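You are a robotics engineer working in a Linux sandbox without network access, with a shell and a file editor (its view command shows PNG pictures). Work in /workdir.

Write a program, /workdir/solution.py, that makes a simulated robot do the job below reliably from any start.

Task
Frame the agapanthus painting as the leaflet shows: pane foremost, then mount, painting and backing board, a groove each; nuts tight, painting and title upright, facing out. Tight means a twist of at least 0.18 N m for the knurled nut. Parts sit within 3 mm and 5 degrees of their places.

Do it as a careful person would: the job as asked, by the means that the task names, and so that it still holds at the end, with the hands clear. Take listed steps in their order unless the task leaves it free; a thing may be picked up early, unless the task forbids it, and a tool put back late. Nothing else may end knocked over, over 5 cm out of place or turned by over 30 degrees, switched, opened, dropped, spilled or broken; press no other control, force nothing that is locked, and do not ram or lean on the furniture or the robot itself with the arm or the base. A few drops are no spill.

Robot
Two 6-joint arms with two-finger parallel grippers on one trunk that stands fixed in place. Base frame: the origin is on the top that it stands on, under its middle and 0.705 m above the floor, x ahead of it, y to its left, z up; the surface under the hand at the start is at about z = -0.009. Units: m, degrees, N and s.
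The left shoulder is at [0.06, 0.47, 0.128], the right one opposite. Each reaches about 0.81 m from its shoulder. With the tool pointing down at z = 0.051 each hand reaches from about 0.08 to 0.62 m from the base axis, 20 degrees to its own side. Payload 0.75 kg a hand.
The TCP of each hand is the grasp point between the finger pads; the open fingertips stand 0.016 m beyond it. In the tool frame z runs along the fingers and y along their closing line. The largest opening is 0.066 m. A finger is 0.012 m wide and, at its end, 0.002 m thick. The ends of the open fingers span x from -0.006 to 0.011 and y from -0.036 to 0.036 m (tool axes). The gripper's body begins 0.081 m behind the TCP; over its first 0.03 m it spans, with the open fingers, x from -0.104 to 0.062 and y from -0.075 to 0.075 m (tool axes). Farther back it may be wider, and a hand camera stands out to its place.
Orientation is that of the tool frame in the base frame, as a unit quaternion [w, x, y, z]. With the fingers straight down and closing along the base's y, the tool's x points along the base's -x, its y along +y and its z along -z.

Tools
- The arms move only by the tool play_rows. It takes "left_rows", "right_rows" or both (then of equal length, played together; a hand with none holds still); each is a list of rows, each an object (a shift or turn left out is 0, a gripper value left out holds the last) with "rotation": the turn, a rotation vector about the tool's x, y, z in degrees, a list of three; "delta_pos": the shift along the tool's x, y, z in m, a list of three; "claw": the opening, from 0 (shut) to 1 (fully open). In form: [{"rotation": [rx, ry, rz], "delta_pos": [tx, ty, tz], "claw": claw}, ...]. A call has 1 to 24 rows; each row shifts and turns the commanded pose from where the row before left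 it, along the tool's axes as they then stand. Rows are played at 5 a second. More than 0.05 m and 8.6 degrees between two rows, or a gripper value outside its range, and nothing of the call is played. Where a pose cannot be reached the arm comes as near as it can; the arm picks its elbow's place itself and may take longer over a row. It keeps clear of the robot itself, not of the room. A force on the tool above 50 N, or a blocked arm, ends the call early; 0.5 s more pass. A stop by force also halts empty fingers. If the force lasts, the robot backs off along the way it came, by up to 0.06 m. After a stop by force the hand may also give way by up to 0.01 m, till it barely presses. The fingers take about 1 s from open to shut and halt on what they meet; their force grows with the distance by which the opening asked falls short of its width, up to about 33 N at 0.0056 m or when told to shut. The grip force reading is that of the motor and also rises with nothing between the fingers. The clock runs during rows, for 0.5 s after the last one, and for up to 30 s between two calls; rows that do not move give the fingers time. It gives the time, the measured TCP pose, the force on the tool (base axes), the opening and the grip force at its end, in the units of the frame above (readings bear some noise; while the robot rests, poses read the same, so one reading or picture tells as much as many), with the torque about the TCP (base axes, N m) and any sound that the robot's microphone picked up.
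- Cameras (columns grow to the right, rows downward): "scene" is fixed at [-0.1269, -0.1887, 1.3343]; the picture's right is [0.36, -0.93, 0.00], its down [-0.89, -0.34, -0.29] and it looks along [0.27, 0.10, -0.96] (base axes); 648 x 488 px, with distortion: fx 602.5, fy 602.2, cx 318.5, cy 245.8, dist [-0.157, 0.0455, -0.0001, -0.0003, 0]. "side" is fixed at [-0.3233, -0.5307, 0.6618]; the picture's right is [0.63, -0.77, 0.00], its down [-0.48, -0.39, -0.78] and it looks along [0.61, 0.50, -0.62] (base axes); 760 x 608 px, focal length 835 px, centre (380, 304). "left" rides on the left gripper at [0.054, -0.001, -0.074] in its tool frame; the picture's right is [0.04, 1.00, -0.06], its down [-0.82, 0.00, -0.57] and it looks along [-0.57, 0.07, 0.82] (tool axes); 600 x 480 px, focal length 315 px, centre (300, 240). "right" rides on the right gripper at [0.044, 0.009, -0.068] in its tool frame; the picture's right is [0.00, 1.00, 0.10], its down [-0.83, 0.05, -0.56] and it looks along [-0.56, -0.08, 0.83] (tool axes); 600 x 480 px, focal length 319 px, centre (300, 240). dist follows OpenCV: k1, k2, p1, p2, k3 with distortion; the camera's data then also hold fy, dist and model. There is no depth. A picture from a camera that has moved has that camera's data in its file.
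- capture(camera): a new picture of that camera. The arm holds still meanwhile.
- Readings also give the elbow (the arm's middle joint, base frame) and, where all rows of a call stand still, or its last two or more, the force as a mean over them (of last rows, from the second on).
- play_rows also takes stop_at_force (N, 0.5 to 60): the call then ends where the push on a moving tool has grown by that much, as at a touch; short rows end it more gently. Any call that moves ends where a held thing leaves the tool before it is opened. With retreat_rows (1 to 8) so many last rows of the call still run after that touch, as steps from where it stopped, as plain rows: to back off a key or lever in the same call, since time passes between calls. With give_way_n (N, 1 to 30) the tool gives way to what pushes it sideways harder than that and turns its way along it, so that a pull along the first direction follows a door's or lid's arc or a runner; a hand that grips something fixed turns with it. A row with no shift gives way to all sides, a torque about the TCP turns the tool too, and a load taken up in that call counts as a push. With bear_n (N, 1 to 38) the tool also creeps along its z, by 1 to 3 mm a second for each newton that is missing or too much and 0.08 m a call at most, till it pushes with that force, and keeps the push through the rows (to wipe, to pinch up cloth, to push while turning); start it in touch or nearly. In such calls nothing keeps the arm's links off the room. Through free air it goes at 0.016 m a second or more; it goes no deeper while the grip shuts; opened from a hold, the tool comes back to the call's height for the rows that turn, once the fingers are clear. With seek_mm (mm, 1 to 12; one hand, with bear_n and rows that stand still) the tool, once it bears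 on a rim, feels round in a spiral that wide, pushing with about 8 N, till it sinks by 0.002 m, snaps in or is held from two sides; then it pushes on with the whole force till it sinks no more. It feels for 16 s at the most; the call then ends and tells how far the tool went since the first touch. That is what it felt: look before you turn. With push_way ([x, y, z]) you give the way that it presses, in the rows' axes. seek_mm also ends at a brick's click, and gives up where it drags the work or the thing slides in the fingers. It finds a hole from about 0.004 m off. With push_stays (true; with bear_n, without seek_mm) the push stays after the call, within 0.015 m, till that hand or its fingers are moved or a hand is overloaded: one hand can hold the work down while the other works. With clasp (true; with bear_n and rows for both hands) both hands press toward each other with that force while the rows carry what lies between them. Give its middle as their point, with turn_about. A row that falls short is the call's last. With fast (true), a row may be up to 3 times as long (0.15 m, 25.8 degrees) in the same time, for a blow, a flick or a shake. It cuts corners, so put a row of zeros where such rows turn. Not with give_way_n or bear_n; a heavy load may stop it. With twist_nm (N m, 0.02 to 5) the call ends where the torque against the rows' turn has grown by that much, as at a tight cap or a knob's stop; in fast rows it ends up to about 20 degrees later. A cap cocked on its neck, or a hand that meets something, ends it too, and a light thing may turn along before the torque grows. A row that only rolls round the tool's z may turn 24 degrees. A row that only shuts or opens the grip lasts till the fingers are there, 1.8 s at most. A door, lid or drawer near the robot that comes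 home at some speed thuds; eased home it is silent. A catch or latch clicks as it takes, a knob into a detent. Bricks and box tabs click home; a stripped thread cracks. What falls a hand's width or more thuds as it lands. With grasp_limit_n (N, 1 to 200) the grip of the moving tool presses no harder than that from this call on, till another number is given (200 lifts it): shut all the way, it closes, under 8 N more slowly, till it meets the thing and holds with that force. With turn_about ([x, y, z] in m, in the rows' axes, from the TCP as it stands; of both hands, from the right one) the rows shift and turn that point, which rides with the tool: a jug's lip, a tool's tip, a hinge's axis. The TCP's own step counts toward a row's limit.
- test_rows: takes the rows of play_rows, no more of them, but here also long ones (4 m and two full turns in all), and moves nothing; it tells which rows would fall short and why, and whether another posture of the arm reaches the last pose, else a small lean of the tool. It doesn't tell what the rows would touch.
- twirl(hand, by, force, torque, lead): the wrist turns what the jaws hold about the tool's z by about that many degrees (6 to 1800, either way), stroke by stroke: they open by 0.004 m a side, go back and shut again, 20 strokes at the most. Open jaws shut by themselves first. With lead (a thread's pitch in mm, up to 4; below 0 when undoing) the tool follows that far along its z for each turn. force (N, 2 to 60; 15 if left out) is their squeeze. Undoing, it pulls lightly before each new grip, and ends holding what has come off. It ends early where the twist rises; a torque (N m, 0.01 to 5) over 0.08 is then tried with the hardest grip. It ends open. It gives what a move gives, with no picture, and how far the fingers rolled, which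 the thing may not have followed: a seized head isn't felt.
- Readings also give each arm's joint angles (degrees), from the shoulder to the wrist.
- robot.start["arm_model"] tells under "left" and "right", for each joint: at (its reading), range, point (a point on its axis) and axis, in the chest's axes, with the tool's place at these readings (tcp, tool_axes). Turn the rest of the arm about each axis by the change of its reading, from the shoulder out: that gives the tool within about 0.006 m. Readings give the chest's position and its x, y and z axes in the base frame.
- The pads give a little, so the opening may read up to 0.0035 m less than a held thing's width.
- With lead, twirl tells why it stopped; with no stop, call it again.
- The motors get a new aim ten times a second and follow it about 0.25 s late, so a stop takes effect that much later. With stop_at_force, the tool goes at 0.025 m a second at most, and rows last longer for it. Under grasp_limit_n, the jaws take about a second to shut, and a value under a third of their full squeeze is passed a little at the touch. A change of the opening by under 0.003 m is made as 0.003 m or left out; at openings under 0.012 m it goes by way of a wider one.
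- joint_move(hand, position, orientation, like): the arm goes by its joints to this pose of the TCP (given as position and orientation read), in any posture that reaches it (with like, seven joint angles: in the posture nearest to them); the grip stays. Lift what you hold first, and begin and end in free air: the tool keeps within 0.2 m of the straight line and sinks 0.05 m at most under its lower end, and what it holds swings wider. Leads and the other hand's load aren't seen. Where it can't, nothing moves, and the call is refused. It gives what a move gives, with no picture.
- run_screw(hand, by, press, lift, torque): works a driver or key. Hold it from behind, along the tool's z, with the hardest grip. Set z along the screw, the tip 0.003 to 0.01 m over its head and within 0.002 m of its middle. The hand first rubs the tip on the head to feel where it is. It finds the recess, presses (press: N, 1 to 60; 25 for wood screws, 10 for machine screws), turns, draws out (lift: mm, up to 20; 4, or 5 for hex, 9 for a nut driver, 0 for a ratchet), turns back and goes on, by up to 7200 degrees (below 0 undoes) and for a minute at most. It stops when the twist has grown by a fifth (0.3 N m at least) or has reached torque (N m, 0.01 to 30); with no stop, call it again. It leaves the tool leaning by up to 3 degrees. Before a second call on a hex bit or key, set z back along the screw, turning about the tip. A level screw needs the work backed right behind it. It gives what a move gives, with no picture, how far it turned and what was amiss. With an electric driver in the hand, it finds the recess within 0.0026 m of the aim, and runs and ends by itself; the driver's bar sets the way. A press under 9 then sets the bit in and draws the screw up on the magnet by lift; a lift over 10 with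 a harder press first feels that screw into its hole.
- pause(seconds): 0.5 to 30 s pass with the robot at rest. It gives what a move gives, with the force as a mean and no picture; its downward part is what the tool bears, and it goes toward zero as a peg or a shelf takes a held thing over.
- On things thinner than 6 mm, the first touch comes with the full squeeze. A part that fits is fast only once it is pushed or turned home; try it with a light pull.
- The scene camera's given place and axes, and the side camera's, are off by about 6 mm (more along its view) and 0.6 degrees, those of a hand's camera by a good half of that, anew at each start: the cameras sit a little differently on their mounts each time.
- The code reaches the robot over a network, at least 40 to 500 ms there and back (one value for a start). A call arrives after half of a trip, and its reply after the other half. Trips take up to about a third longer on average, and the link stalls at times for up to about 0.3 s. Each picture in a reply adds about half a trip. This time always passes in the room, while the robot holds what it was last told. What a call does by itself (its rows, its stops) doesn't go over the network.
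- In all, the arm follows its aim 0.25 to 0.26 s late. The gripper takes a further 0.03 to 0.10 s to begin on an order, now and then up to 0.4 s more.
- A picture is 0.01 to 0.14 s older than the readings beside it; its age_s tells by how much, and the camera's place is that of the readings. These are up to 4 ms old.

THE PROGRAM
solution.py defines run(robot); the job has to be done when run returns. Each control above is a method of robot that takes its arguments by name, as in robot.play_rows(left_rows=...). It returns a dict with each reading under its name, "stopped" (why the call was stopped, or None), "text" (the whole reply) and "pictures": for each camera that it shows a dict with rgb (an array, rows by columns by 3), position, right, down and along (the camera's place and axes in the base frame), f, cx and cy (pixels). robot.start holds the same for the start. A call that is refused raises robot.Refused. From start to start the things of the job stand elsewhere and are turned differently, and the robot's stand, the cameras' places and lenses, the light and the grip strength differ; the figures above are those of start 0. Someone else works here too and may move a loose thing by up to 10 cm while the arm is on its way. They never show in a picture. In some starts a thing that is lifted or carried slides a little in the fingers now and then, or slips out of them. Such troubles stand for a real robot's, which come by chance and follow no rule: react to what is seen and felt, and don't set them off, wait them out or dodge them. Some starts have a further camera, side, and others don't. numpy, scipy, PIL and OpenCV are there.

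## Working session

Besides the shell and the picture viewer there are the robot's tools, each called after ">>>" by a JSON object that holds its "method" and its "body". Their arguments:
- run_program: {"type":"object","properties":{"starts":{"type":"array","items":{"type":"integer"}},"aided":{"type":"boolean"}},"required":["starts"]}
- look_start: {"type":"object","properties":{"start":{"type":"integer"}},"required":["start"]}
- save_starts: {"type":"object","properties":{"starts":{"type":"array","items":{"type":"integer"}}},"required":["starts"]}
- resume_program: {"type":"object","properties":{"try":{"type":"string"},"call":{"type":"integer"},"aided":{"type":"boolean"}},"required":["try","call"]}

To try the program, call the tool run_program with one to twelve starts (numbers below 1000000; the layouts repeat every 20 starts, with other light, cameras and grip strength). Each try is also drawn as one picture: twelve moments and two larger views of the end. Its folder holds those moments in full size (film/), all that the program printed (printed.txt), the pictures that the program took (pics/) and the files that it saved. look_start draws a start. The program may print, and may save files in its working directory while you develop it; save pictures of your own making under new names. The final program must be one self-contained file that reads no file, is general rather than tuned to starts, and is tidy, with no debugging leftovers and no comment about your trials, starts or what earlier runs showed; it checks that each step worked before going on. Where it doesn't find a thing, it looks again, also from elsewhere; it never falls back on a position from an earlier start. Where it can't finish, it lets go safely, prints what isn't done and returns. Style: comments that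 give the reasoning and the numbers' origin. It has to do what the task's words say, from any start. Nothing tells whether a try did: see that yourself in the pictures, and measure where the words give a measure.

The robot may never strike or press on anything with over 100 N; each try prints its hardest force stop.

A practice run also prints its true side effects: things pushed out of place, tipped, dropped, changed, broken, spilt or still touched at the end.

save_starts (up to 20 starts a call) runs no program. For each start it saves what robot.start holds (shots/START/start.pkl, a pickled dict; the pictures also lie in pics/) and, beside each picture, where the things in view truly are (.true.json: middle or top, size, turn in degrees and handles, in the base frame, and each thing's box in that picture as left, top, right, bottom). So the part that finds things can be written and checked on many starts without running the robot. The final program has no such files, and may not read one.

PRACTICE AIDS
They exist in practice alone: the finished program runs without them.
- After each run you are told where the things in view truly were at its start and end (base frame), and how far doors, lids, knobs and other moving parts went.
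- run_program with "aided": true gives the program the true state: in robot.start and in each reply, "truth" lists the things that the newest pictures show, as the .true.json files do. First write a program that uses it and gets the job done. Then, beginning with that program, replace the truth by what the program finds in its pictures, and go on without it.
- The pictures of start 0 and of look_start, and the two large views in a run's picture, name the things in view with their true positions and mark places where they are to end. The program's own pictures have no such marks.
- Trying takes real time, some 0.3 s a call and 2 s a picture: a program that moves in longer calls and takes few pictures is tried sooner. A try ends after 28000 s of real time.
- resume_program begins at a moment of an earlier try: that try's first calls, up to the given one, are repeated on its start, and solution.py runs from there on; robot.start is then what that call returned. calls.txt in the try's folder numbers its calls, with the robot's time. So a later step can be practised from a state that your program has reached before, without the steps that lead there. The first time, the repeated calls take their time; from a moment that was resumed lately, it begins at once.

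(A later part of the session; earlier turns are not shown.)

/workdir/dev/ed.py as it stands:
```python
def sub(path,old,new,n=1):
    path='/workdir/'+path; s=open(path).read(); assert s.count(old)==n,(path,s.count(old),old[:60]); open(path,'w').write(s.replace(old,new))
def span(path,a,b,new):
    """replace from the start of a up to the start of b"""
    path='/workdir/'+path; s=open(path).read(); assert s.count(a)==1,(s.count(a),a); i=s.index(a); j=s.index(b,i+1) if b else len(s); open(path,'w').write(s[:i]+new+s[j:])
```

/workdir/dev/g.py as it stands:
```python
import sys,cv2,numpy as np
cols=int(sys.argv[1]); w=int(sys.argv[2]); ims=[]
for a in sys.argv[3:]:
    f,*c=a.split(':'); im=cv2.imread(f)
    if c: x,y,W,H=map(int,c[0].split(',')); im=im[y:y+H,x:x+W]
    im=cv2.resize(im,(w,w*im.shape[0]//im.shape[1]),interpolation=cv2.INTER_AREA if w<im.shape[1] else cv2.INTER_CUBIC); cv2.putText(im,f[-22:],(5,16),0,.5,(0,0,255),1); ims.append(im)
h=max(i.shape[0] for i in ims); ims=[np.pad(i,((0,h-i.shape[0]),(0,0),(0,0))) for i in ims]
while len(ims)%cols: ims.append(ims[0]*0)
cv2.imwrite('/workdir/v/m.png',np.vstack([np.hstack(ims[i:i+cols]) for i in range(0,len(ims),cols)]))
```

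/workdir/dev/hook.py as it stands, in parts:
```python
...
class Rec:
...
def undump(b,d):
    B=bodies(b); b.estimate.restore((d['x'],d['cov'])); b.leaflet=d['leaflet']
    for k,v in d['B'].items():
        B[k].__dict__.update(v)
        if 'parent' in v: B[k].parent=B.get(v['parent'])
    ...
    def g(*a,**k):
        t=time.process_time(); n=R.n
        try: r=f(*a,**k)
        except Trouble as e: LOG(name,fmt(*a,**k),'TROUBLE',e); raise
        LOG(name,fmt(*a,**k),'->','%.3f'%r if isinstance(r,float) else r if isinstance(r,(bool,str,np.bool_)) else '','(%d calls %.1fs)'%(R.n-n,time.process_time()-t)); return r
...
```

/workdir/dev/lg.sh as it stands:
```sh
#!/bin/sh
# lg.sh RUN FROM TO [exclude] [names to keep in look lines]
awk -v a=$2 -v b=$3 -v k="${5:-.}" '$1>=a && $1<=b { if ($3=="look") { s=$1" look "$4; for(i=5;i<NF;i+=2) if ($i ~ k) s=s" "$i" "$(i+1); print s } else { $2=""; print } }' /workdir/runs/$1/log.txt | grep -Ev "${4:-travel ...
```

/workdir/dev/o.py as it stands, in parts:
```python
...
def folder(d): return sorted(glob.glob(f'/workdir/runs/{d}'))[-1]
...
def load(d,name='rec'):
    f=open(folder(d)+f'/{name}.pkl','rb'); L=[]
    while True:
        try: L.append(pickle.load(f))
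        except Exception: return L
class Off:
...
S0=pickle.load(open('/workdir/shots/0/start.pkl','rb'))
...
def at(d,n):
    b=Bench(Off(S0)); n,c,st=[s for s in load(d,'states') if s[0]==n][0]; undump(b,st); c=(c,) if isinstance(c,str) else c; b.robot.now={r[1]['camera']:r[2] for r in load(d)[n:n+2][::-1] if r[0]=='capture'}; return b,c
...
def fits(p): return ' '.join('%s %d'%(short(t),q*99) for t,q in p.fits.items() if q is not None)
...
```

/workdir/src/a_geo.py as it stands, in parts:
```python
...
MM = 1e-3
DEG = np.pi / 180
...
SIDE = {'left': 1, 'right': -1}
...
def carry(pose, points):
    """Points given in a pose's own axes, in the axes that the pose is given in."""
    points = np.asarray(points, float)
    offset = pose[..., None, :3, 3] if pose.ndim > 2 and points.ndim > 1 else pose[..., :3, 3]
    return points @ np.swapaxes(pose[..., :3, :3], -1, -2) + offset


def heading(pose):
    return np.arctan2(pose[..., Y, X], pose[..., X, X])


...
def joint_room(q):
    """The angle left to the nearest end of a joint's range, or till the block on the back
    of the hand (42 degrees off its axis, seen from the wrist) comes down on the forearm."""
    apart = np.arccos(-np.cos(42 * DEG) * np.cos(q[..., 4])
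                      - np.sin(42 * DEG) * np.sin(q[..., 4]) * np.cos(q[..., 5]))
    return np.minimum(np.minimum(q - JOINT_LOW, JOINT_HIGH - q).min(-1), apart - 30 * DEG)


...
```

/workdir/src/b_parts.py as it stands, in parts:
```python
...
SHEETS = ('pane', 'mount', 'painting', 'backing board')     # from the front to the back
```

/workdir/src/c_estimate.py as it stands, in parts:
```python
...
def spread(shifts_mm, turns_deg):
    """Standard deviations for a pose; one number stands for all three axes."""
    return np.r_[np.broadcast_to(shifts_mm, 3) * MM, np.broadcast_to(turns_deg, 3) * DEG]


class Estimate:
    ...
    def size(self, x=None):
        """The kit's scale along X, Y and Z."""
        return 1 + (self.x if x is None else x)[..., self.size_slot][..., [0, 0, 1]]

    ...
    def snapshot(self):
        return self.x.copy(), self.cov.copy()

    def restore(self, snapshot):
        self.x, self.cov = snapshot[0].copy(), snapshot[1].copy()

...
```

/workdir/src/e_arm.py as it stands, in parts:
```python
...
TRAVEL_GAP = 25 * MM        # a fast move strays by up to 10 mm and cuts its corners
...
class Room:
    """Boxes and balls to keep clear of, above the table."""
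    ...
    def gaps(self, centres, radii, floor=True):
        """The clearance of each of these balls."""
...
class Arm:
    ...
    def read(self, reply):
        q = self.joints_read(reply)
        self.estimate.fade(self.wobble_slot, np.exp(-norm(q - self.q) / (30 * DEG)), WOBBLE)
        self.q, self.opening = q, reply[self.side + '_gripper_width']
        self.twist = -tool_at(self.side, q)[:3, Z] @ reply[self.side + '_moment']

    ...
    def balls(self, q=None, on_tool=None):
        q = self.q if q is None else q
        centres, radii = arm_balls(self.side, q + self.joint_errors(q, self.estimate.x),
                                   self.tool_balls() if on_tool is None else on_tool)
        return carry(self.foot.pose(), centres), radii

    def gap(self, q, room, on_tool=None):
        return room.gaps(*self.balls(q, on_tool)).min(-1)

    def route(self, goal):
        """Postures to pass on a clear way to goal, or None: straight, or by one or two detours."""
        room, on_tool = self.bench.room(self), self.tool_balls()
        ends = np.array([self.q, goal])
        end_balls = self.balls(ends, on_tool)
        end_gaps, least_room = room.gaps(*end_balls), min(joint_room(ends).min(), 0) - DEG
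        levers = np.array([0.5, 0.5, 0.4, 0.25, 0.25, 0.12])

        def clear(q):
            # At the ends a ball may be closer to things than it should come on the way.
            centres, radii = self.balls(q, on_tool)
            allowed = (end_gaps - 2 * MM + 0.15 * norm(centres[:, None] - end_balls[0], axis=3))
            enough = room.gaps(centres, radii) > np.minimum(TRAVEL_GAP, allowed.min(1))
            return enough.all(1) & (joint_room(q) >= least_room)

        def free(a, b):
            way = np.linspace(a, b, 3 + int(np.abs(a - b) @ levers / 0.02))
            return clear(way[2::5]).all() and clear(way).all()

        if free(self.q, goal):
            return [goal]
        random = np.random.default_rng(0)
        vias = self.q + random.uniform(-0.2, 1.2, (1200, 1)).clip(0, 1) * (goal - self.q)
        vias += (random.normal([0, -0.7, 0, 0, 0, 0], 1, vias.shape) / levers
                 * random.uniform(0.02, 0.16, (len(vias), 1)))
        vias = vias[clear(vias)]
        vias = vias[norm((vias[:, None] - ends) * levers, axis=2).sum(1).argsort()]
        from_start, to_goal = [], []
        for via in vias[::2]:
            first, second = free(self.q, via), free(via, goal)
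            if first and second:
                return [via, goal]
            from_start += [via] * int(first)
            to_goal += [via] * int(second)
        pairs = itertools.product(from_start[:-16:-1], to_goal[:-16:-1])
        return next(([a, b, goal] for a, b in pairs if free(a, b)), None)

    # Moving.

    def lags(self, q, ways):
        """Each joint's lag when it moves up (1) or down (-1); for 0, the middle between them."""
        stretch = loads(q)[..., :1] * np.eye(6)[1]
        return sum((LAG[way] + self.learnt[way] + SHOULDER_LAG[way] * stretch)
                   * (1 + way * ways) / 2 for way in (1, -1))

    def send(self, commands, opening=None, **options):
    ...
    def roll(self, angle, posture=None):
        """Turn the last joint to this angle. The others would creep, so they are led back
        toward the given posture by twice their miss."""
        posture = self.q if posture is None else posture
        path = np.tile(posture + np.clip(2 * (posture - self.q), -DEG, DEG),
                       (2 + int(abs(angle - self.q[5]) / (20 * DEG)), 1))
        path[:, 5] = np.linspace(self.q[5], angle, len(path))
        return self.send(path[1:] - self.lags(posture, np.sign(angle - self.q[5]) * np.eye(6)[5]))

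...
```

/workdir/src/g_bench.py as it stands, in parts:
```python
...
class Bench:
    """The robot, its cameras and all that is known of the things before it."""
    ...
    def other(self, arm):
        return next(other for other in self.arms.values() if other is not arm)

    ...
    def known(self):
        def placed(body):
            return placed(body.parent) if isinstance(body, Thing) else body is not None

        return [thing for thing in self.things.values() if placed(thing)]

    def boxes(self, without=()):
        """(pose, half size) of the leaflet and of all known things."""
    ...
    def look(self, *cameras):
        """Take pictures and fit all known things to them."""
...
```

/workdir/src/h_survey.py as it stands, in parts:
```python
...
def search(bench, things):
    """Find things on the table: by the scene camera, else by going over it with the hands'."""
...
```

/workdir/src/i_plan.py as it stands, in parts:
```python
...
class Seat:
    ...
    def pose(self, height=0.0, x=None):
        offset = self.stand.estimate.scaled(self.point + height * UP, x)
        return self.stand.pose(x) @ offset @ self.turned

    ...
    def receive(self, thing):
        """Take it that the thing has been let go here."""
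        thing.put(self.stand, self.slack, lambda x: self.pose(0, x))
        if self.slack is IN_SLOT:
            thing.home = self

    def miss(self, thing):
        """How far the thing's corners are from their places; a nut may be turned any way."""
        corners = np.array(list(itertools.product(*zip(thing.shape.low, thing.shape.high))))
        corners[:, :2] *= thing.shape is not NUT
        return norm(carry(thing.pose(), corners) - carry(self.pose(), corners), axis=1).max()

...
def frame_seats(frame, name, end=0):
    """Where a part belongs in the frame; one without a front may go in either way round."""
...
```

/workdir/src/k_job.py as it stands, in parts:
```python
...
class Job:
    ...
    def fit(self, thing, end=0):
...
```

View /workdir/v/m.png

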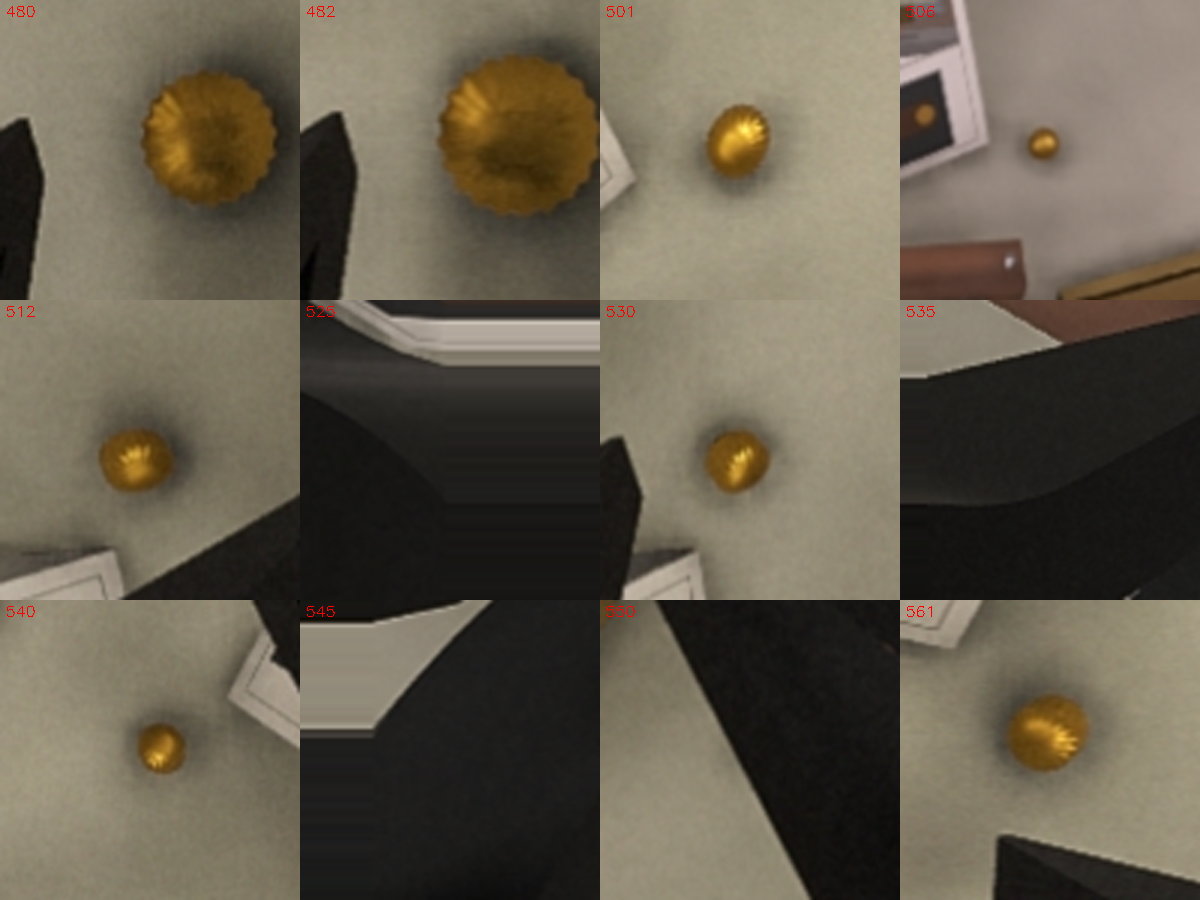

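```bash
cd /workdir && sh dev/lg.sh 032_start140 138 162 "travel|settle" "pain|moun|pane|fram" | cut -c1-140; python3 dev/g.py 1 1500 runs/032_start140/o160.jpg
```

```text
140 look lr fram 79 moun 74 pain 86 pane 88
143 look lr fram 90 moun 74 pain 69 pane 88
143 measure [-4.2 -1 2.9 -4.4 -0.2 -3.5] d 0.40 in [-2.5 -5.9 -4.7 -3.3 2 0.3] (5)
147 nod -5 [-1 -0.1 -4.3 -1 -0.2 -6.3] 
148 nod -9 [-1.9 -0.2 -10.1 -1.9 -0.1 -14] 
150 look lr fram 83 moun 69 pain 80 pane 99
150 measure [0.6 -1 -7.6 0.6 -1.6 -9.1] d 0.57 in [-0.2 -6.9 -0.9 -3.4 1 0] (2)
153 look lr fram 81 moun 62 pain 71 pane 99
156 look lr fram 79 moun 66 pain 61 pane 99
160 look lr fram 74 moun 72 pain 66 pane 99
160 release [0.1 -0.8 -3.3 1.4 -0.1 0] (4)
160 ===== painting
```

View /workdir/v/m.png

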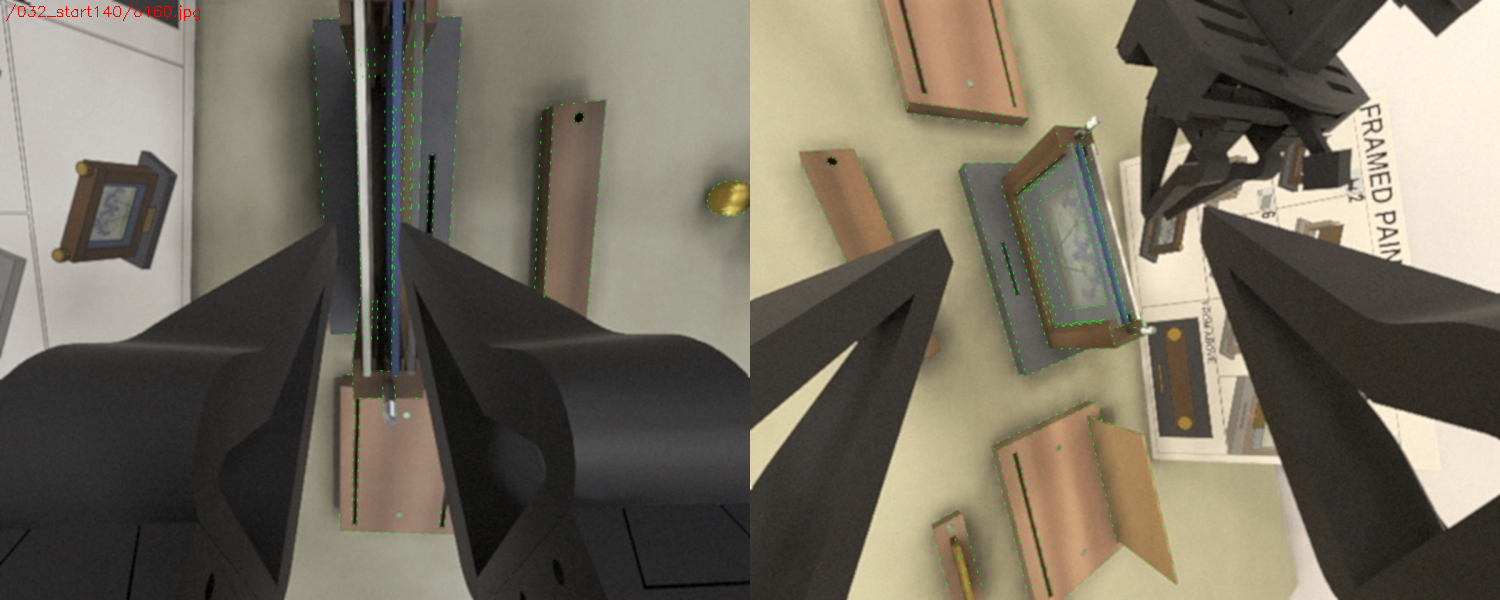

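```bash
cd /workdir && cat > dev/inh.py <<'E'
import re,glob,sys,numpy as np,collections
np.set_printoptions(precision=1,suppress=True,linewidth=200)
D=collections.defaultdict(list)
for f in sorted(glob.glob(f'/workdir/runs/{sys.argv[1]}*/log.txt')):
    name=None;last=None
    for l in open(f):
        if '=====' in l:
            if last is not None: D[name].append(last)
            name=l.split('=====')[1].strip().split()[-1];last=None
        m=re.search(r'measure .* in \[(.*?)\]',l)
        if m and 'TROUBLE' not in l: last=np.array(m.group(1).split(),float)
for k,v in D.items():
    v=np.array(v); print(k,len(v),'med abs',np.median(abs(v),0),'max',abs(v).max(0))
for k in sys.argv[2:]: print(np.array(D[k]))
E
python3 dev/inh.py 032 title
```

```text
pane 21 med abs [0.8 0.4 0.9 0.2 0.5 0.1] max [4.2 4.5 6.1 2.6 3.1 1.2]
mount 10 med abs [0.8 0.5 0.5 0.3 0.5 0.2] max [3.5 3.4 1.6 1.9 2.4 0.4]
painting 8 med abs [0.4 0.5 0.7 0.2 0.3 0.1] max [1.1 6.9 1.  3.4 1.  0.5]
board 6 med abs [2.1 0.5 1.4 0.2 0.4 0.2] max [25.5  0.9  4.7  0.7 17.7  0.4]
rail 6 med abs [0.6 0.1 0.8 0.2 0.3 0.1] max [2.8 0.1 7.9 0.5 0.8 0.2]
nut 10 med abs [0.4 0.5 1.1 3.2 3.  1.9] max [1.8 2.  1.8 5.8 4.5 8.5]
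title 8 med abs [0.1 0.4 0.6 0.3 0.1 0.1] max [0.4 1.5 1.5 4.3 1.3 0.1]
[[-0.1  0.9  1.   0.2 -0.   0. ]
 [-0.4  0.2  0.5  0.6  1.3  0.1]
 [-0.1  0.7 -0.6  2.7  0.1  0.1]
 [-0.  -1.5  0.5 -4.3  0.1  0.1]
 [ 0.1 -0.  -1.5 -0.2  0.1 -0.1]
 [-0.3 -0.8  0.8 -0.4  0.  -0. ]
 [ 0.   0.  -0.1 -0.  -0.   0. ]
 [-0.   0.   0.   0.   0.  -0. ]]
```

```bash
cd /workdir && sh dev/lg.sh 032_start147 808 906 "travel|settle" "titl|fram" | cut -c1-150; sh dev/lg.sh 032_start142 1010 1030 "travel|settle|twist" "rail|fram|firs" | cut -c1-140; tail -3 runs/032_start146/log.txt | cut -c1-150;  tail -3 runs/032_start144/log.txt | cut -c1-150
```

```text
808 look l fram 88
808 DRAG left (364 20 64) to (345 24 56) got (345 23 57)
808 ===== title
811 look s fram 83
811 __init__ PLAN title right ease 0.60 tilt 36 (0)
814 look r fram 82 titl 99
816 look r fram 66 titl 99
821 take w 53.2 (10)
822 look s fram 80
827 look lr fram 72 titl 99
827 measure [4.1 -3.4 25.4 4.1 -3.8 27.8] d 0.58 in [-0.3 -0.8 0.8 -0.4 0 0] (2)
828 nod 10 [0.7 -4.3 4.3 0.7 -4.6 4.9] 
837 look lr fram 63 titl 99
839 look lr fram 63 titl 99
841 look lr fram 64 titl 99
843 look lr fram 64 titl 97
843 measure [0.8 -0.1 2.2 0.8 -0.4 3.3] d 0.50 in [-0.3 -0.8 1 -0.4 0 -0.1] TROUBLE the title cannot be made out over its place
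844 !!!!! TROUBLE the title cannot be made out over its place
844 ===== title
845 look s fram 84
845 __init__ PLAN title right ease 0.48 tilt 36 (0)
846 look s fram 84
849 look lr fram 71 titl 99
849 measure [6.3 -2.8 25.3 6.2 -2.9 28.2] d 0.57 in [0 0 -0.1 0 0 0] (2)
850 nod 10 [2.7 -2.5 5.7 2.7 -2.5 6.9] 
856 look lr fram 56 titl 99
858 look lr fram 58 titl 97
858 measure [0.7 -0.3 4.3 0.7 -0.4 4.8] d 0.49 in [0 0 -0.1 0 0 0] (4)
863 nod -5 [-1.2 0.2 -0.9 -1.2 0.1 -1.3] 
864 nod -7 [-0.8 0.2 -1.3 -0.8 0 -1.7] 
865 nod 4 [1.2 -0.1 10 1.2 -0.3 10.3] 
870 look lr fram 65 titl 99
872 look lr fram 67 titl 97
874 look lr fram 69 titl 99
876 look lr fram 66 titl 97
876 measure [1 -0.3 2.9 1 -0.4 2.9] d 0.51 in [0 0 -0.1 0 0 0] TROUBLE the title cannot be made out over its place
877 !!!!! TROUBLE the title cannot be made out over its place
877 ===== title
878 look s fram 85
878 __init__ PLAN title right ease 0.51 tilt 36 (0)
879 look s fram 84
882 look lr fram 69 titl 99
882 measure [5.2 -3 25.8 5.2 -3.3 28.5] d 0.59 in [0 0 0 0 0 -0.] (2)
883 nod 10 [1.5 -2.4 6.7 1.5 -2.6 7.5] 
888 look lr fram 67 titl 97
890 look lr fram 67 titl 97
892 look lr fram 67 titl 99
892 measure [0.1 -0.3 1.8 0.1 -0.5 2] d 0.50 in [0 0 0 0 0 -0.] (6)
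893 nod -5 [-0.8 -0.4 -1.6 -0.8 -0.5 -1.5] 
894 nod -7 [-0.7 -0.2 -3.4 -0.7 -0.3 -3.3] 
895 nod -9 [-0.7 -0.1 -4.1 -0.7 -0.2 -4.1] 
897 look lr fram 68 titl 99
897 measure [-0.8 -0.1 -4.1 -0.8 -0.2 -4] d 0.51 in [0 0 0 0 0 -0.] (2)
900 look lr fram 63 titl 97
904 look lr fram 75 titl 99
904 release [0.6 0.2 0.2 0 0.1 0] (4)
904 ===== title
904 DONE title miss 0.7
906 cpu 134
1014 take_hold -150 w 22.6 n 31 frame (405 55 -73) (12)
1020 look l fram 21 rail 34 firs 19
1020 take_hold -150 w 46.2 n 31 frame (405 55 -73) TROUBLE the frame is not seen where it was
1022 !!!!! TROUBLE the frame is not seen where it was
1022 ===== first nut
1025 look s fram 37 rail 33 firs 52
1025 !!!!! TROUBLE the frame is not seen where it was
1025 ===== first nut
1026 look s fram 85 rail 75 firs 99
1029 look l fram 88 rail 84 firs 99
892  1795 travel l [ 25 -32 105   0  95   0] ->  (1 calls 0.0s)
892  1795 travel r [-25 -32 105   0  95   0] TROUBLE the right arm finds no clear way
892  1795 cpu 149
1072  1896 travel l [ 25 -32 105   0  95   0] TROUBLE the left arm finds no clear way
1074  1909 travel r [-25 -32 105   0  95   0] ->  (2 calls 0.0s)
1074  1909 cpu 134
```

```bash
cd /workdir && cat dev/tr.py | head -20; OMP_NUM_THREADS=1 python3 dev/tr.py 032_start142 left 1012 1022 frame,nut; sh dev/lg.sh 032_start142 985 1020 "travel" "fram" | cut -c1-170
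```

```text
"""tr.py RUN side FROM TO [names]: pose/joint/force trace"""
exec(open('/workdir/dev/o.py').read())
run,side,f,t=sys.argv[1],sys.argv[2],int(sys.argv[3]),int(sys.argv[4]); names=sys.argv[5:]
L=load(run); n=min((n for n,c in looks(run)),key=lambda n:abs(n-(f+t)/2)); b,c=at(run,n); a=b.arms[side]
np.set_printoptions(precision=1)
for i in range(f,t+1):
    n,kw,o=L[i]
    if n=='capture':
        s=[(t['name'][:6],np.round(np.array(t['centre'])/MM).astype(int).tolist(),t['yaw'],t['tilt']) for t in o.get('truth',[]) if any(k in t['name'] for k in names)]
        if s and L[i-1][0]!='capture': print(i,'cap',*s)
        continue
    q=a.joints_read(o); p=a.pose_at(q)
    print(i,' '.join(str(np.round(p[:3,3]/MM,1)).split()),' '.join(str(np.round(q/DEG,1)).split()),'w%.1f'%(o[side+'_gripper_width']/MM),'F',*np.round(o[side+'_ft_force']).astype(int),'r%d'%len(kw.get(side+'_rows',[])))
1012 [384.6 132.4 158.9] [ -45.1 20.9 74.2 -3. 83.1 -153. ] w45.9 F 6 -7 3 r3
1013 [384.8 132.4 158.8] [ -45. 20.9 74.3 -3. 83. -149.9] w45.9 F 0 0 0 r3
1014 [385.1 132.1 158.8] [ -45.1 20.9 74.3 -2.9 82.9 -149.8] w22.6 F 7 -6 4 r3
1015 [383.1 133. 158.8] [-45.1 20.9 74.3 -3.2 83.5 -50.1] w22.6 F -7 6 -5 r9
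1016 [388.8 134.2 159. ] [-44.8 20.8 74.3 -2.4 82.6 49.9] w22.4 F 1 1 0 r9
1017 [377.6 129.3 158.6] [-45.5 20.9 74.3 -4. 83.8 149.6] w22.3 F 0 -1 0 r10
1018 [376.8 130.2 158.7] [-45.6 20.9 74.3 -3.9 84.1 149.8] w46.2 F -5 5 -3 r3
1019 [394.7 137.1 160.1] [ -44.2 20.8 74.2 -2.1 82. -154.7] w46.2 F -7 5 -4 r21
1021 [394.7 137.1 160.1] [ -44.2 20.8 74.2 -2.1 82. -154.7] w46.2 F -6 6 -6 r3
1022 [396.2 139. 182.9] [ -43.8 20.6 70.1 -2.2 86.5 -154.5] w46.2 F 2 -2 -5 r6
986 take_hold -150 w 23.3 n 31 frame (404 54 -72) (6)
989 twist -50:0.06 50:0.05 150:0.05
992 look l fram 99
997 settle l [0.1 -0.1 -0.1 0.3 0.9 0.2] (5)
999 take_hold -150 w 23.0 n 31 frame (403 54 -72) (10)
1002 twist -50:0.06 50:0.06 150:0.06
1005 look l fram 90
1012 settle l [0.8 -0.5 1.3 -0.1 0.5 0.8] (7)
1014 take_hold -150 w 22.6 n 31 frame (405 55 -73) (12)
1017 twist -50:0.03 50:0.09 150:0.05
1020 look l fram 21
1020 take_hold -150 w 46.2 n 31 frame (405 55 -73) TROUBLE the frame is not seen where it was
1020 twist -155:-0.01
```

```bash
cd /workdir && cat dev/ed.py && cat >> dev/o.py <<'E'
def ck(d,n=None):
    fs=sorted(glob.glob(folder(d)+'/ck*.pkl'),key=lambda f:int(f.split('ck')[-1][:-4]))
    f=fs[-1] if n is None else folder(d)+'/ck%d.pkl'%n
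    b=Bench(Off(S0)); undump(b,pickle.load(open(f,'rb'))); return b
E
cat > /tmp/a.py <<'E'
exec(open('/workdir/dev/o.py').read())
for d,side in(('032_start144','left'),('032_start146','right')):
    b=ck(d); a=b.arms[side]; o=b.other(a)
    print(d,np.round(a.q/DEG),np.round(o.q/DEG),a.opening,a.pose()[:3,3],o.pose()[:3,3])
    park=lambda a:np.array([25 * SIDE[a.side], -32, 105, 0, 95, 0]) * DEG
    for k in range(2):
        room=b.room(a); g=room.gaps(*a.balls()); print(' gaps',np.sort(g)[:5]/MM,np.argsort(g)[:5],len(g),'park gap',a.gap(park(a),room)/MM, 'route',a.route(park(a)) is not None,'jr',joint_room(a.q)/DEG)
        o.q=park(o)
    c,r=a.balls(); i=np.argmin(g); print(c[i],r[i],[ (k,round(float(Room([bx],[],-1).gaps(c,r).min()/MM))) for k,bx in enumerate(b.boxes()) if Room([bx],[],-1).gaps(c,r).min()<0.025])
E
OMP_NUM_THREADS=1 python3 /tmp/a.py; sed -n 60,186p src/a_geo.py
```

```text
def sub(path,old,new,n=1):
    path='/workdir/'+path; s=open(path).read(); assert s.count(old)==n,(path,s.count(old),old[:60]); open(path,'w').write(s.replace(old,new))
def span(path,a,b,new):
    """replace from the start of a up to the start of b"""
    path='/workdir/'+path; s=open(path).read(); assert s.count(a)==1,(s.count(a),a); i=s.index(a); j=s.index(b,i+1) if b else len(s); open(path,'w').write(s[:i]+new+s[j:])
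032_start144 [ -88.   21.  104.   46.   77. -120.] [ 87.   1. 117. -32.  30.  17.] 0.066 [0.21 0.09 0.08] [ 0.15 -0.04  0.12]
 gaps [ 1.62 19.03 19.18 23.25 23.41] [35  0  1  4  5] 44 park gap 86.48832632702151 route False jr 46.031301672677266
 gaps [ 1.62 19.03 19.18 23.25 23.41] [35  0  1  4  5] 44 park gap 86.48832632702151 route True jr 46.031301672677266
[0.06 0.06 0.21] 0.042 [(21, 19)]
032_start146 [ 87.  62.  25. -36. 107. -73.] [-93. -35. 130.  20.  62. -37.] 0.0659 [0.2  0.06 0.07] [0.11 0.22 0.21]
 gaps [17.89 18.18 20.57 20.88 22.17] [ 2  3  6  7 29] 44 park gap 86.3017659582224 route False jr 0.694103309754797
 gaps [17.89 18.18 20.57 20.88 22.17] [ 2  3  6  7 29] 44 park gap 86.3017659582224 route False jr 0.694103309754797
[0.2  0.03 0.07] 0.0035 [(10, 22), (21, 18)]
def to_vector(pose):
    rotation = Rotation.from_matrix(np.array(pose[..., :3, :3])).as_rotvec()
    return np.concatenate([pose[..., :3, 3], rotation], -1)


def carry(pose, points):
    """Points given in a pose's own axes, in the axes that the pose is given in."""
    points = np.asarray(points, float)
    offset = pose[..., None, :3, 3] if pose.ndim > 2 and points.ndim > 1 else pose[..., :3, 3]
    return points @ np.swapaxes(pose[..., :3, :3], -1, -2) + offset


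def heading(pose):
    return np.arctan2(pose[..., Y, X], pose[..., X, X])


def upright(pose):
    return shift(*pose[:3, 3]) @ turn(Z, heading(pose))


def wrap(angle):
    return (angle + np.pi) % (2 * np.pi) - np.pi


def pointing_down(yaw, tilt=0.0):
    """Tool axes with the camera's side toward yaw and the fingers leaning that way by tilt."""
    return turn(Z, yaw) @ turn(Y, -tilt) @ turn(X, np.pi)


def between(start, end, step):
    """Poses on the straight way from start (left out) to end; 0.2 m of lever count a turn."""
    way = to_vector(inv(start) @ end)
    count = int(max(norm(way[:3]), 0.2 * norm(way[3:])) / step) + 1
    return start @ from_vector(np.arange(1, count + 1)[:, None] / count * way)


# ----------------------------------------------------------------------------- kinematics
# Link lengths as robot.start["arm_model"] gives them. Of the seven angles read, the third is
# a dummy, and the left arm counts its three rolling joints the other way round.

UPPER_ARM = (0.05955, 0.0, 0.3)
FOREARM = 0.3
HAND = 0.1997
# Some degrees inside the joints' ranges, and off the stretched elbow and the straight wrist,
# where the robot would choose another posture for the same row.
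JOINT_LOW = np.array([-150, -98, 24, -168, 12, -171]) * DEG
JOINT_HIGH = np.array([150, 67, 165, 168, 123, 171]) * DEG
MAX_OPENING = 0.066
FINGERTIP = 0.0155          # beyond the TCP
PAD_MIDDLE = 0.0025         # along the tool's x: the fingers' ends span -6 to 11 mm


def shoulder(side):
    return np.array([0.06, 0.47 * SIDE[side], 0.128])


def links(side, q):
    """Poses of the upper arm, the forearm and the tool at joint angles q (..., 6)."""
    upper = shift(*shoulder(side)) @ turn(Z, q[..., 0]) @ turn(Y, q[..., 1])
    fore = upper @ shift(*UPPER_ARM) @ turn(Y, q[..., 2])
    wrist = turn(Z, q[..., 3]) @ turn(Y, q[..., 4]) @ turn(Z, q[..., 5])
    return upper, fore, fore @ shift(z=FOREARM) @ wrist @ shift(z=HAND)


def tool_at(side, q):
    return links(side, q)[2]


def joints_for(side, tool):
    """Joint angles (elbow up, wrist bent down) for tool poses; joint_room tells the reach."""
    wrist = tool[..., :3, 3] - HAND * tool[..., :3, Z] - shoulder(side)
    upper, crank = norm(UPPER_ARM), np.arctan2(UPPER_ARM[X], UPPER_ARM[Z])
    cosine = ((wrist ** 2).sum(-1) - upper ** 2 - FOREARM ** 2) / (2 * upper * FOREARM)
    bend = np.arccos(np.clip(cosine, -1, 1)) - np.maximum(cosine - 1, 0)    # < 0: out of reach
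    q0 = np.arctan2(wrist[..., Y], wrist[..., X])
    q1 = (np.arctan2(np.hypot(wrist[..., X], wrist[..., Y]), wrist[..., Z]) - crank
          - np.arctan2(FOREARM * np.sin(bend), upper + FOREARM * np.cos(bend)))
    q2 = bend + crank
    rest = np.swapaxes(turn(Z, q0) @ turn(Y, q1 + q2), -1, -2) @ tool
    return np.stack([q0, q1, q2, np.arctan2(rest[..., Y, Z], rest[..., X, Z]),
                     np.arccos(np.clip(rest[..., Z, Z], -1, 1)),
                     np.arctan2(rest[..., Z, Y], -rest[..., Z, X])], -1)


def joint_room(q):
    """The angle left to the nearest end of a joint's range, or till the block on the back
    of the hand (42 degrees off its axis, seen from the wrist) comes down on the forearm."""
    apart = np.arccos(-np.cos(42 * DEG) * np.cos(q[..., 4])
                      - np.sin(42 * DEG) * np.sin(q[..., 4]) * np.cos(q[..., 5]))
    return np.minimum(np.minimum(q - JOINT_LOW, JOINT_HIGH - q).min(-1), apart - 30 * DEG)


def raised(q, point, side, height):
    """The posture that raises a point of the hand by the shoulder joint alone. That is the one
    move that the other joints' sticking does not spoil, and near the frame's top it is plumb."""
    lever = norm(point[:2] - shoulder(side)[:2])
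    return q - np.multiply.outer(height / lever, np.eye(6)[1])


def hand_balls(opening):
    """Balls (x, y, z, radius; tool axes) that cover the gripper, the fingers first.

    The fingers are wedges that widen from the tip; their outline is measured in the hand
    cameras' pictures, the body's is from the robot's description (all in mm).
    """
    finger = [(-1, 1, 12, 3.5), (6, 1, 12, 3.5), (-2.5, 2.5, 4, 4.5), (7, 2.5, 4, 4.5),
              (-4, 4.5, -6, 6), (7.5, 4.5, -6, 6), (-6, 7, -18, 8), (8, 7, -18, 8),
              (-11, 10, -33, 11), (9, 10, -33, 11), (-19, 11, -52, 15), (11, 11, -52, 15)]
    fingers = [(x, sign * (opening / 2 / MM + y), z, radius)
               for x, y, z, radius in finger for sign in (1, -1)]
    slide = [(0, y, -88, 28) for y in (-52, -26, 0, 26, 52)]
    body = [(50, 0, -78, 20), (38, 0, -105, 26), (-83, 0, -108, 34), (-45, 0, -115, 30),
            (0, 0, -120, 40), (0, 0, -160, 40), (0, 0, -200, 42)]
    return np.array(fingers + slide + body) * MM


TIP_BALLS, FINGER_BALLS = 16, 24
UPPER_BALLS = np.array([(0, 0, 0.17, 0.045), (0, 0, 0.23, 0.045), (0.005, 0, 0.29, 0.05)])
FORE_BALLS = np.array([(0, 0, z, radius) for z, radius in
                       ((0, 0.055), (0.06, 0.042), (0.12, 0.04), (0.18, 0.045), (0.24, 0.045))])


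def arm_balls(side, q, on_tool):
    """Centres (..., n, 3) and radii (n) of the balls on the tool and those that cover the arm."""
    groups = list(zip(links(side, q), (UPPER_BALLS, FORE_BALLS, on_tool)))[::-1]
    return (np.concatenate([carry(pose, balls[:, :3]) for pose, balls in groups], -2),
            np.concatenate([balls[:, 3] for _, balls in groups]))
```

```bash
cd /workdir && cat > /tmp/a.py <<'E'
exec(open('/workdir/dev/o.py').read())
b=ck('032_start146'); a=b.arms['right']; o=b.other(a)
park=lambda a:np.array([25 * SIDE[a.side], -32, 105, 0, 95, 0]) * DEG
o.q=park(o); room=b.room(a); c0,r=a.balls(); g0=room.gaps(c0,r)
print(b.frame.pose()[:3,3],heading(b.frame.pose())/DEG,a.pose()[:3,2])
for d in (0,1,2,3,5,8,12,20):
    q=a.q-np.eye(6)[1]*d*DEG; c,r=a.balls(q); g=room.gaps(c,r); al=np.minimum(TRAVEL_GAP,g0-2*MM+.15*norm(c-c0,axis=1)); i=np.argmin(g-al); print(d,i,g[i]/MM,al[i]/MM)
E
OMP_NUM_THREADS=1 python3 /tmp/a.py
```

```text
[ 0.24  0.05 -0.01] -118.10163052393456 [ 0.5  -0.26 -0.83]
0 29 22.169554163760633 20.169554163760637
1 39 23.575305719346503 22.96892913289473
2 15 23.788061987466342 25.0
3 11 19.885779856447094 25.0
5 3 13.483387679192237 23.721134469964664
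8 2 13.341739949139077 25.0
12 39 21.600762218164952 25.0
20 40 23.259075489609966 25.0
```

```bash
cd /workdir && cat > /tmp/e.py <<'E'
exec(open('/workdir/dev/ed.py').read())
span('src/e_arm.py',"        random = np.random.default_rng(0)\n        vias = self.q","    # Moving.",'''        random = np.random.default_rng(0)
        vias = self.q + random.uniform(-0.4, 1.4, (1500, 1)).clip(0, 1) * (goal - self.q)
        vias += (random.normal([0, -0.7, 0, 0, 0, 0], 1, vias.shape) / levers
                 * random.uniform(0.01, 0.16, (len(vias), 1)))
        vias = vias[clear(vias)]
        trees = [[self.q]], [[goal]]        # the clear ways found so far, from either end
        for via in vias[norm((vias[:, None] - ends) * levers, axis=2).sum(1).argsort()]:
            for tree in trees:
                nearest = norm((via - [way[-1] for way in tree]) * levers, axis=1).argmin()
                for index in {0, nearest}:
                    if tree[-1][-1] is not via and free(tree[index][-1], via):
                        tree.append(tree[index] + [via])
            if all(tree[-1][-1] is via for tree in trees):
                return shortened(trees[0][-1] + trees[1][-1][-2::-1])
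        return None

''')
sub('src/e_arm.py','''        if free(self.q, goal):
            return [goal]
''','''        def shortened(way):
            last = next(index for index in range(len(way) - 1, 0, -1)
                        if index == 1 or free(way[0], way[index]))
            return [way[last]] + (shortened(way[last:]) if way[last + 1:] else [])

        if free(self.q, goal):
            return [goal]
''')
sub('src/e_arm.py','''"""Postures to pass on a clear way to goal, or None: straight, or by one or two detours."""''','''"""Postures to pass on a clear way to goal, or None. The shortest detours are tried first."""''')
sub('src/e_arm.py','''        """Turn the last joint to this angle. The others would creep, so they are led back
        toward the given posture by twice their miss."""
        posture = self.q if posture is None else posture
        path = np.tile(posture + np.clip(2 * (posture - self.q), -DEG, DEG),
''','''        """Turn the last joint to this angle. The others would creep, so they are led back
        toward the given posture, but by no more than their friction, or they would overshoot."""
        posture = self.q if posture is None else posture
        friction = np.abs(self.lags(posture, 1) - self.lags(posture, 0))
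        path = np.tile(posture + np.clip(2 * (posture - self.q), -friction, friction),
''')
E
python3 /tmp/e.py; cat > /tmp/a.py <<'E'
exec(open('/workdir/dev/o.py').read())
b=ck('032_start146'); a=b.arms['right']; o=b.other(a)
park=lambda a:np.array([25 * SIDE[a.side], -32, 105, 0, 95, 0]) * DEG
o.q=park(o); t=time.time(); r=a.route(park(a)); print(time.time()-t, r and np.round(np.array([a.q]+r)/DEG))
b=ck('032_start144'); a=b.arms['left']; t=time.time(); r=a.route(park(a)); print(time.time()-t, r and np.round(np.array([a.q]+r)/DEG))
n=[];T=[]
for f in glob.glob('/workdir/runs/032_start14[12467]/ck*.pkl'):
    b=Bench(Off(S0)); undump(b,pickle.load(open(f,'rb')))
    for a in b.arms.values():
        t=time.time(); r=a.route(park(a)); T.append(time.time()-t); n.append(len(r) if r else 0)
print(np.bincount(n),np.sort(T)[-5:])
E
OMP_NUM_THREADS=1 python3 /tmp/a.py
```

```text
3.9248287677764893 [[ 87.  62.  25. -36. 107. -73.]
 [ 86.  58.  27. -30.  78. -50.]
 [ 82.  31.  30. -27.  79. -59.]
 [-25. -32. 105.   0.  95.   0.]]
3.9968583583831787 [[ -88.   21.  104.   46.   77. -120.]
 [ -88.    7.  109.   26.   66. -106.]
 [ -84.   -2.  101.   25.  106. -143.]
 [  25.  -32.  105.    0.   95.    0.]]
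[  0 115  18  13] [2.58 2.76 2.95 3.84 5.41]
```

```bash
cd /workdir && cat > /tmp/a.py <<'E'
exec(open('/workdir/dev/o.py').read())
import re
for f in sorted(glob.glob('/workdir/runs/032*/log.txt')):
    d=f.split('/')[-2]; name=None; out=[]
    for l in open(f):
        if '=====' in l: name=l.split('=====')[1].strip()
        if 'look lr' in l: n=int(l.split()[0])-1
        if ' release' in l and name in SHEETS:
            b,c=at(d,n); t=b.things[name]; t.parent=None
            for s in SHEETS:
                if b.things[s].parent is b.frame:
                    S=frame_seats(b.frame,s)[0]; S.slack=spread((.6,.4,.5),.3); S.receive(b.things[s])
            L=b.look(*c); snap=b.estimate.snapshot(); r=[]
            for s in SHEETS[SHEETS.index(name):]:
                b.estimate.restore(snap); S=frame_seats(b.frame,s)[0]; S.slack=spread((.6,.4,.5),.3); S.receive(t); L.fit(t,b.known()); r.append(int(99*(L.fits[t] or 0)))
            for h in (8,20):
                b.estimate.restore(snap); S=frame_seats(b.frame,name)[0]; S.slack=spread((.6,.4,4),.3); S.point[2]+=h; S.receive(t); L.fit(t,b.known()); r.append(-int(99*(L.fits[t] or 0)))
            out.append(name[:4]+' '+' '.join(map(str,r)))
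    print(d[-3:],' | '.join(out))
E
OMP_NUM_THREADS=1 python3 /tmp/a.py
```

```text
140 pane 99 29 30 41 -92 -76 | moun 85 20 13 -79 -76 | pain 50 94 -53 -47
141 pane 80 31 21 34 -72 -59 | moun 77 19 34 -71 -54 | pain 98 17 -77 -71 | back 90 -91 -73
142 pane 96 39 25 26 -96 -97 | moun 79 37 18 -77 -69 | pain 99 27 -84 -89 | back 96 -90 -61
143 pane 63 41 32 38 -77 -73 | pane 69 22 24 54 -71 -66 | pane 90 28 25 36 -79 -73 | moun 78 29 26 -77 -48 | pain 96 12 -97 -97
144 pane 99 40 25 23 -92 -90 | moun 81 22 14 -84 -66 | pain 99 20 -97 -84 | back 98 -96 -86
145 pane 94 33 36 26 -93 -71 | moun 89 43 19 -87 -59
146 pane 50 84 54 25 -44 -50 | pane 65 40 17 40 -71 -59 | moun 80 17 26 -80 -62 | pain 99 35 -96 -77 | back 96 -92 -59
147 pane 91 49 43 30 -83 -78 | moun 92 28 26 -89 -84 | pain 87 55 -79 -70 | back 82 -76 -73
148 
150 pane 94 39 35 23 -92 -67 | moun 87 12 24 -88 -67 | pain 99 21 -85 -63 | back 97 -95 -67
```

```bash
cd /workdir && cat > /tmp/a.py <<'E'
exec(open('/workdir/dev/o.py').read())
for d in sorted(glob.glob('/workdir/runs/032*')):
    d=d.split('/')[-1]; b=ck(d); f=open(folder(d)+'/rec.pkl','rb'); T=pickle.load(f)[2]['truth']; l=[t for t in T if 'leaf' in t['name']][0]
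    rel=carry(inv(b.leaflet),np.array(l['centre']))
    print(d[-3:],l['size'],b.estimate.size()[[0,2]],np.round(rel/MM),l['yaw']-heading(b.leaflet)/DEG,l['tilt'],np.round(np.array(l['size'])/b.estimate.size()/MM))
E
OMP_NUM_THREADS=1 python3 /tmp/a.py
```

```text
140 [0.388, 0.19, 0.263] [0.94 1.  ] [ -2.  89. 127.] 0.0 0 [414. 203. 262.]
141 [0.441, 0.208, 0.272] [0.97 1.1 ] [-13. 109. 137.] 0.0 0 [452. 213. 246.]
142 [0.42, 0.205, 0.285] [0.98 0.96] [ 18. 105. 141.] 0.0 0 [429. 210. 296.]
143 [0.425, 0.201, 0.267] [0.97 1.  ] [ 19.  90. 135.] 0.0 0 [438. 207. 268.]Traceback (most recent call last):
  File "/tmp/a.py", line 3, in <module>
    d=d.split('/')[-1]; b=ck(d); f=open(folder(d)+'/rec.pkl','rb'); T=pickle.load(f)[2]['truth']; l=[t for t in T if 'leaf' in t['name']][0]
                                                                                                    ~~~~~~~~~~~~~~~~~~~~~~~~~~~~~~~~~~~~~^^^
IndexError: list index out of range
```

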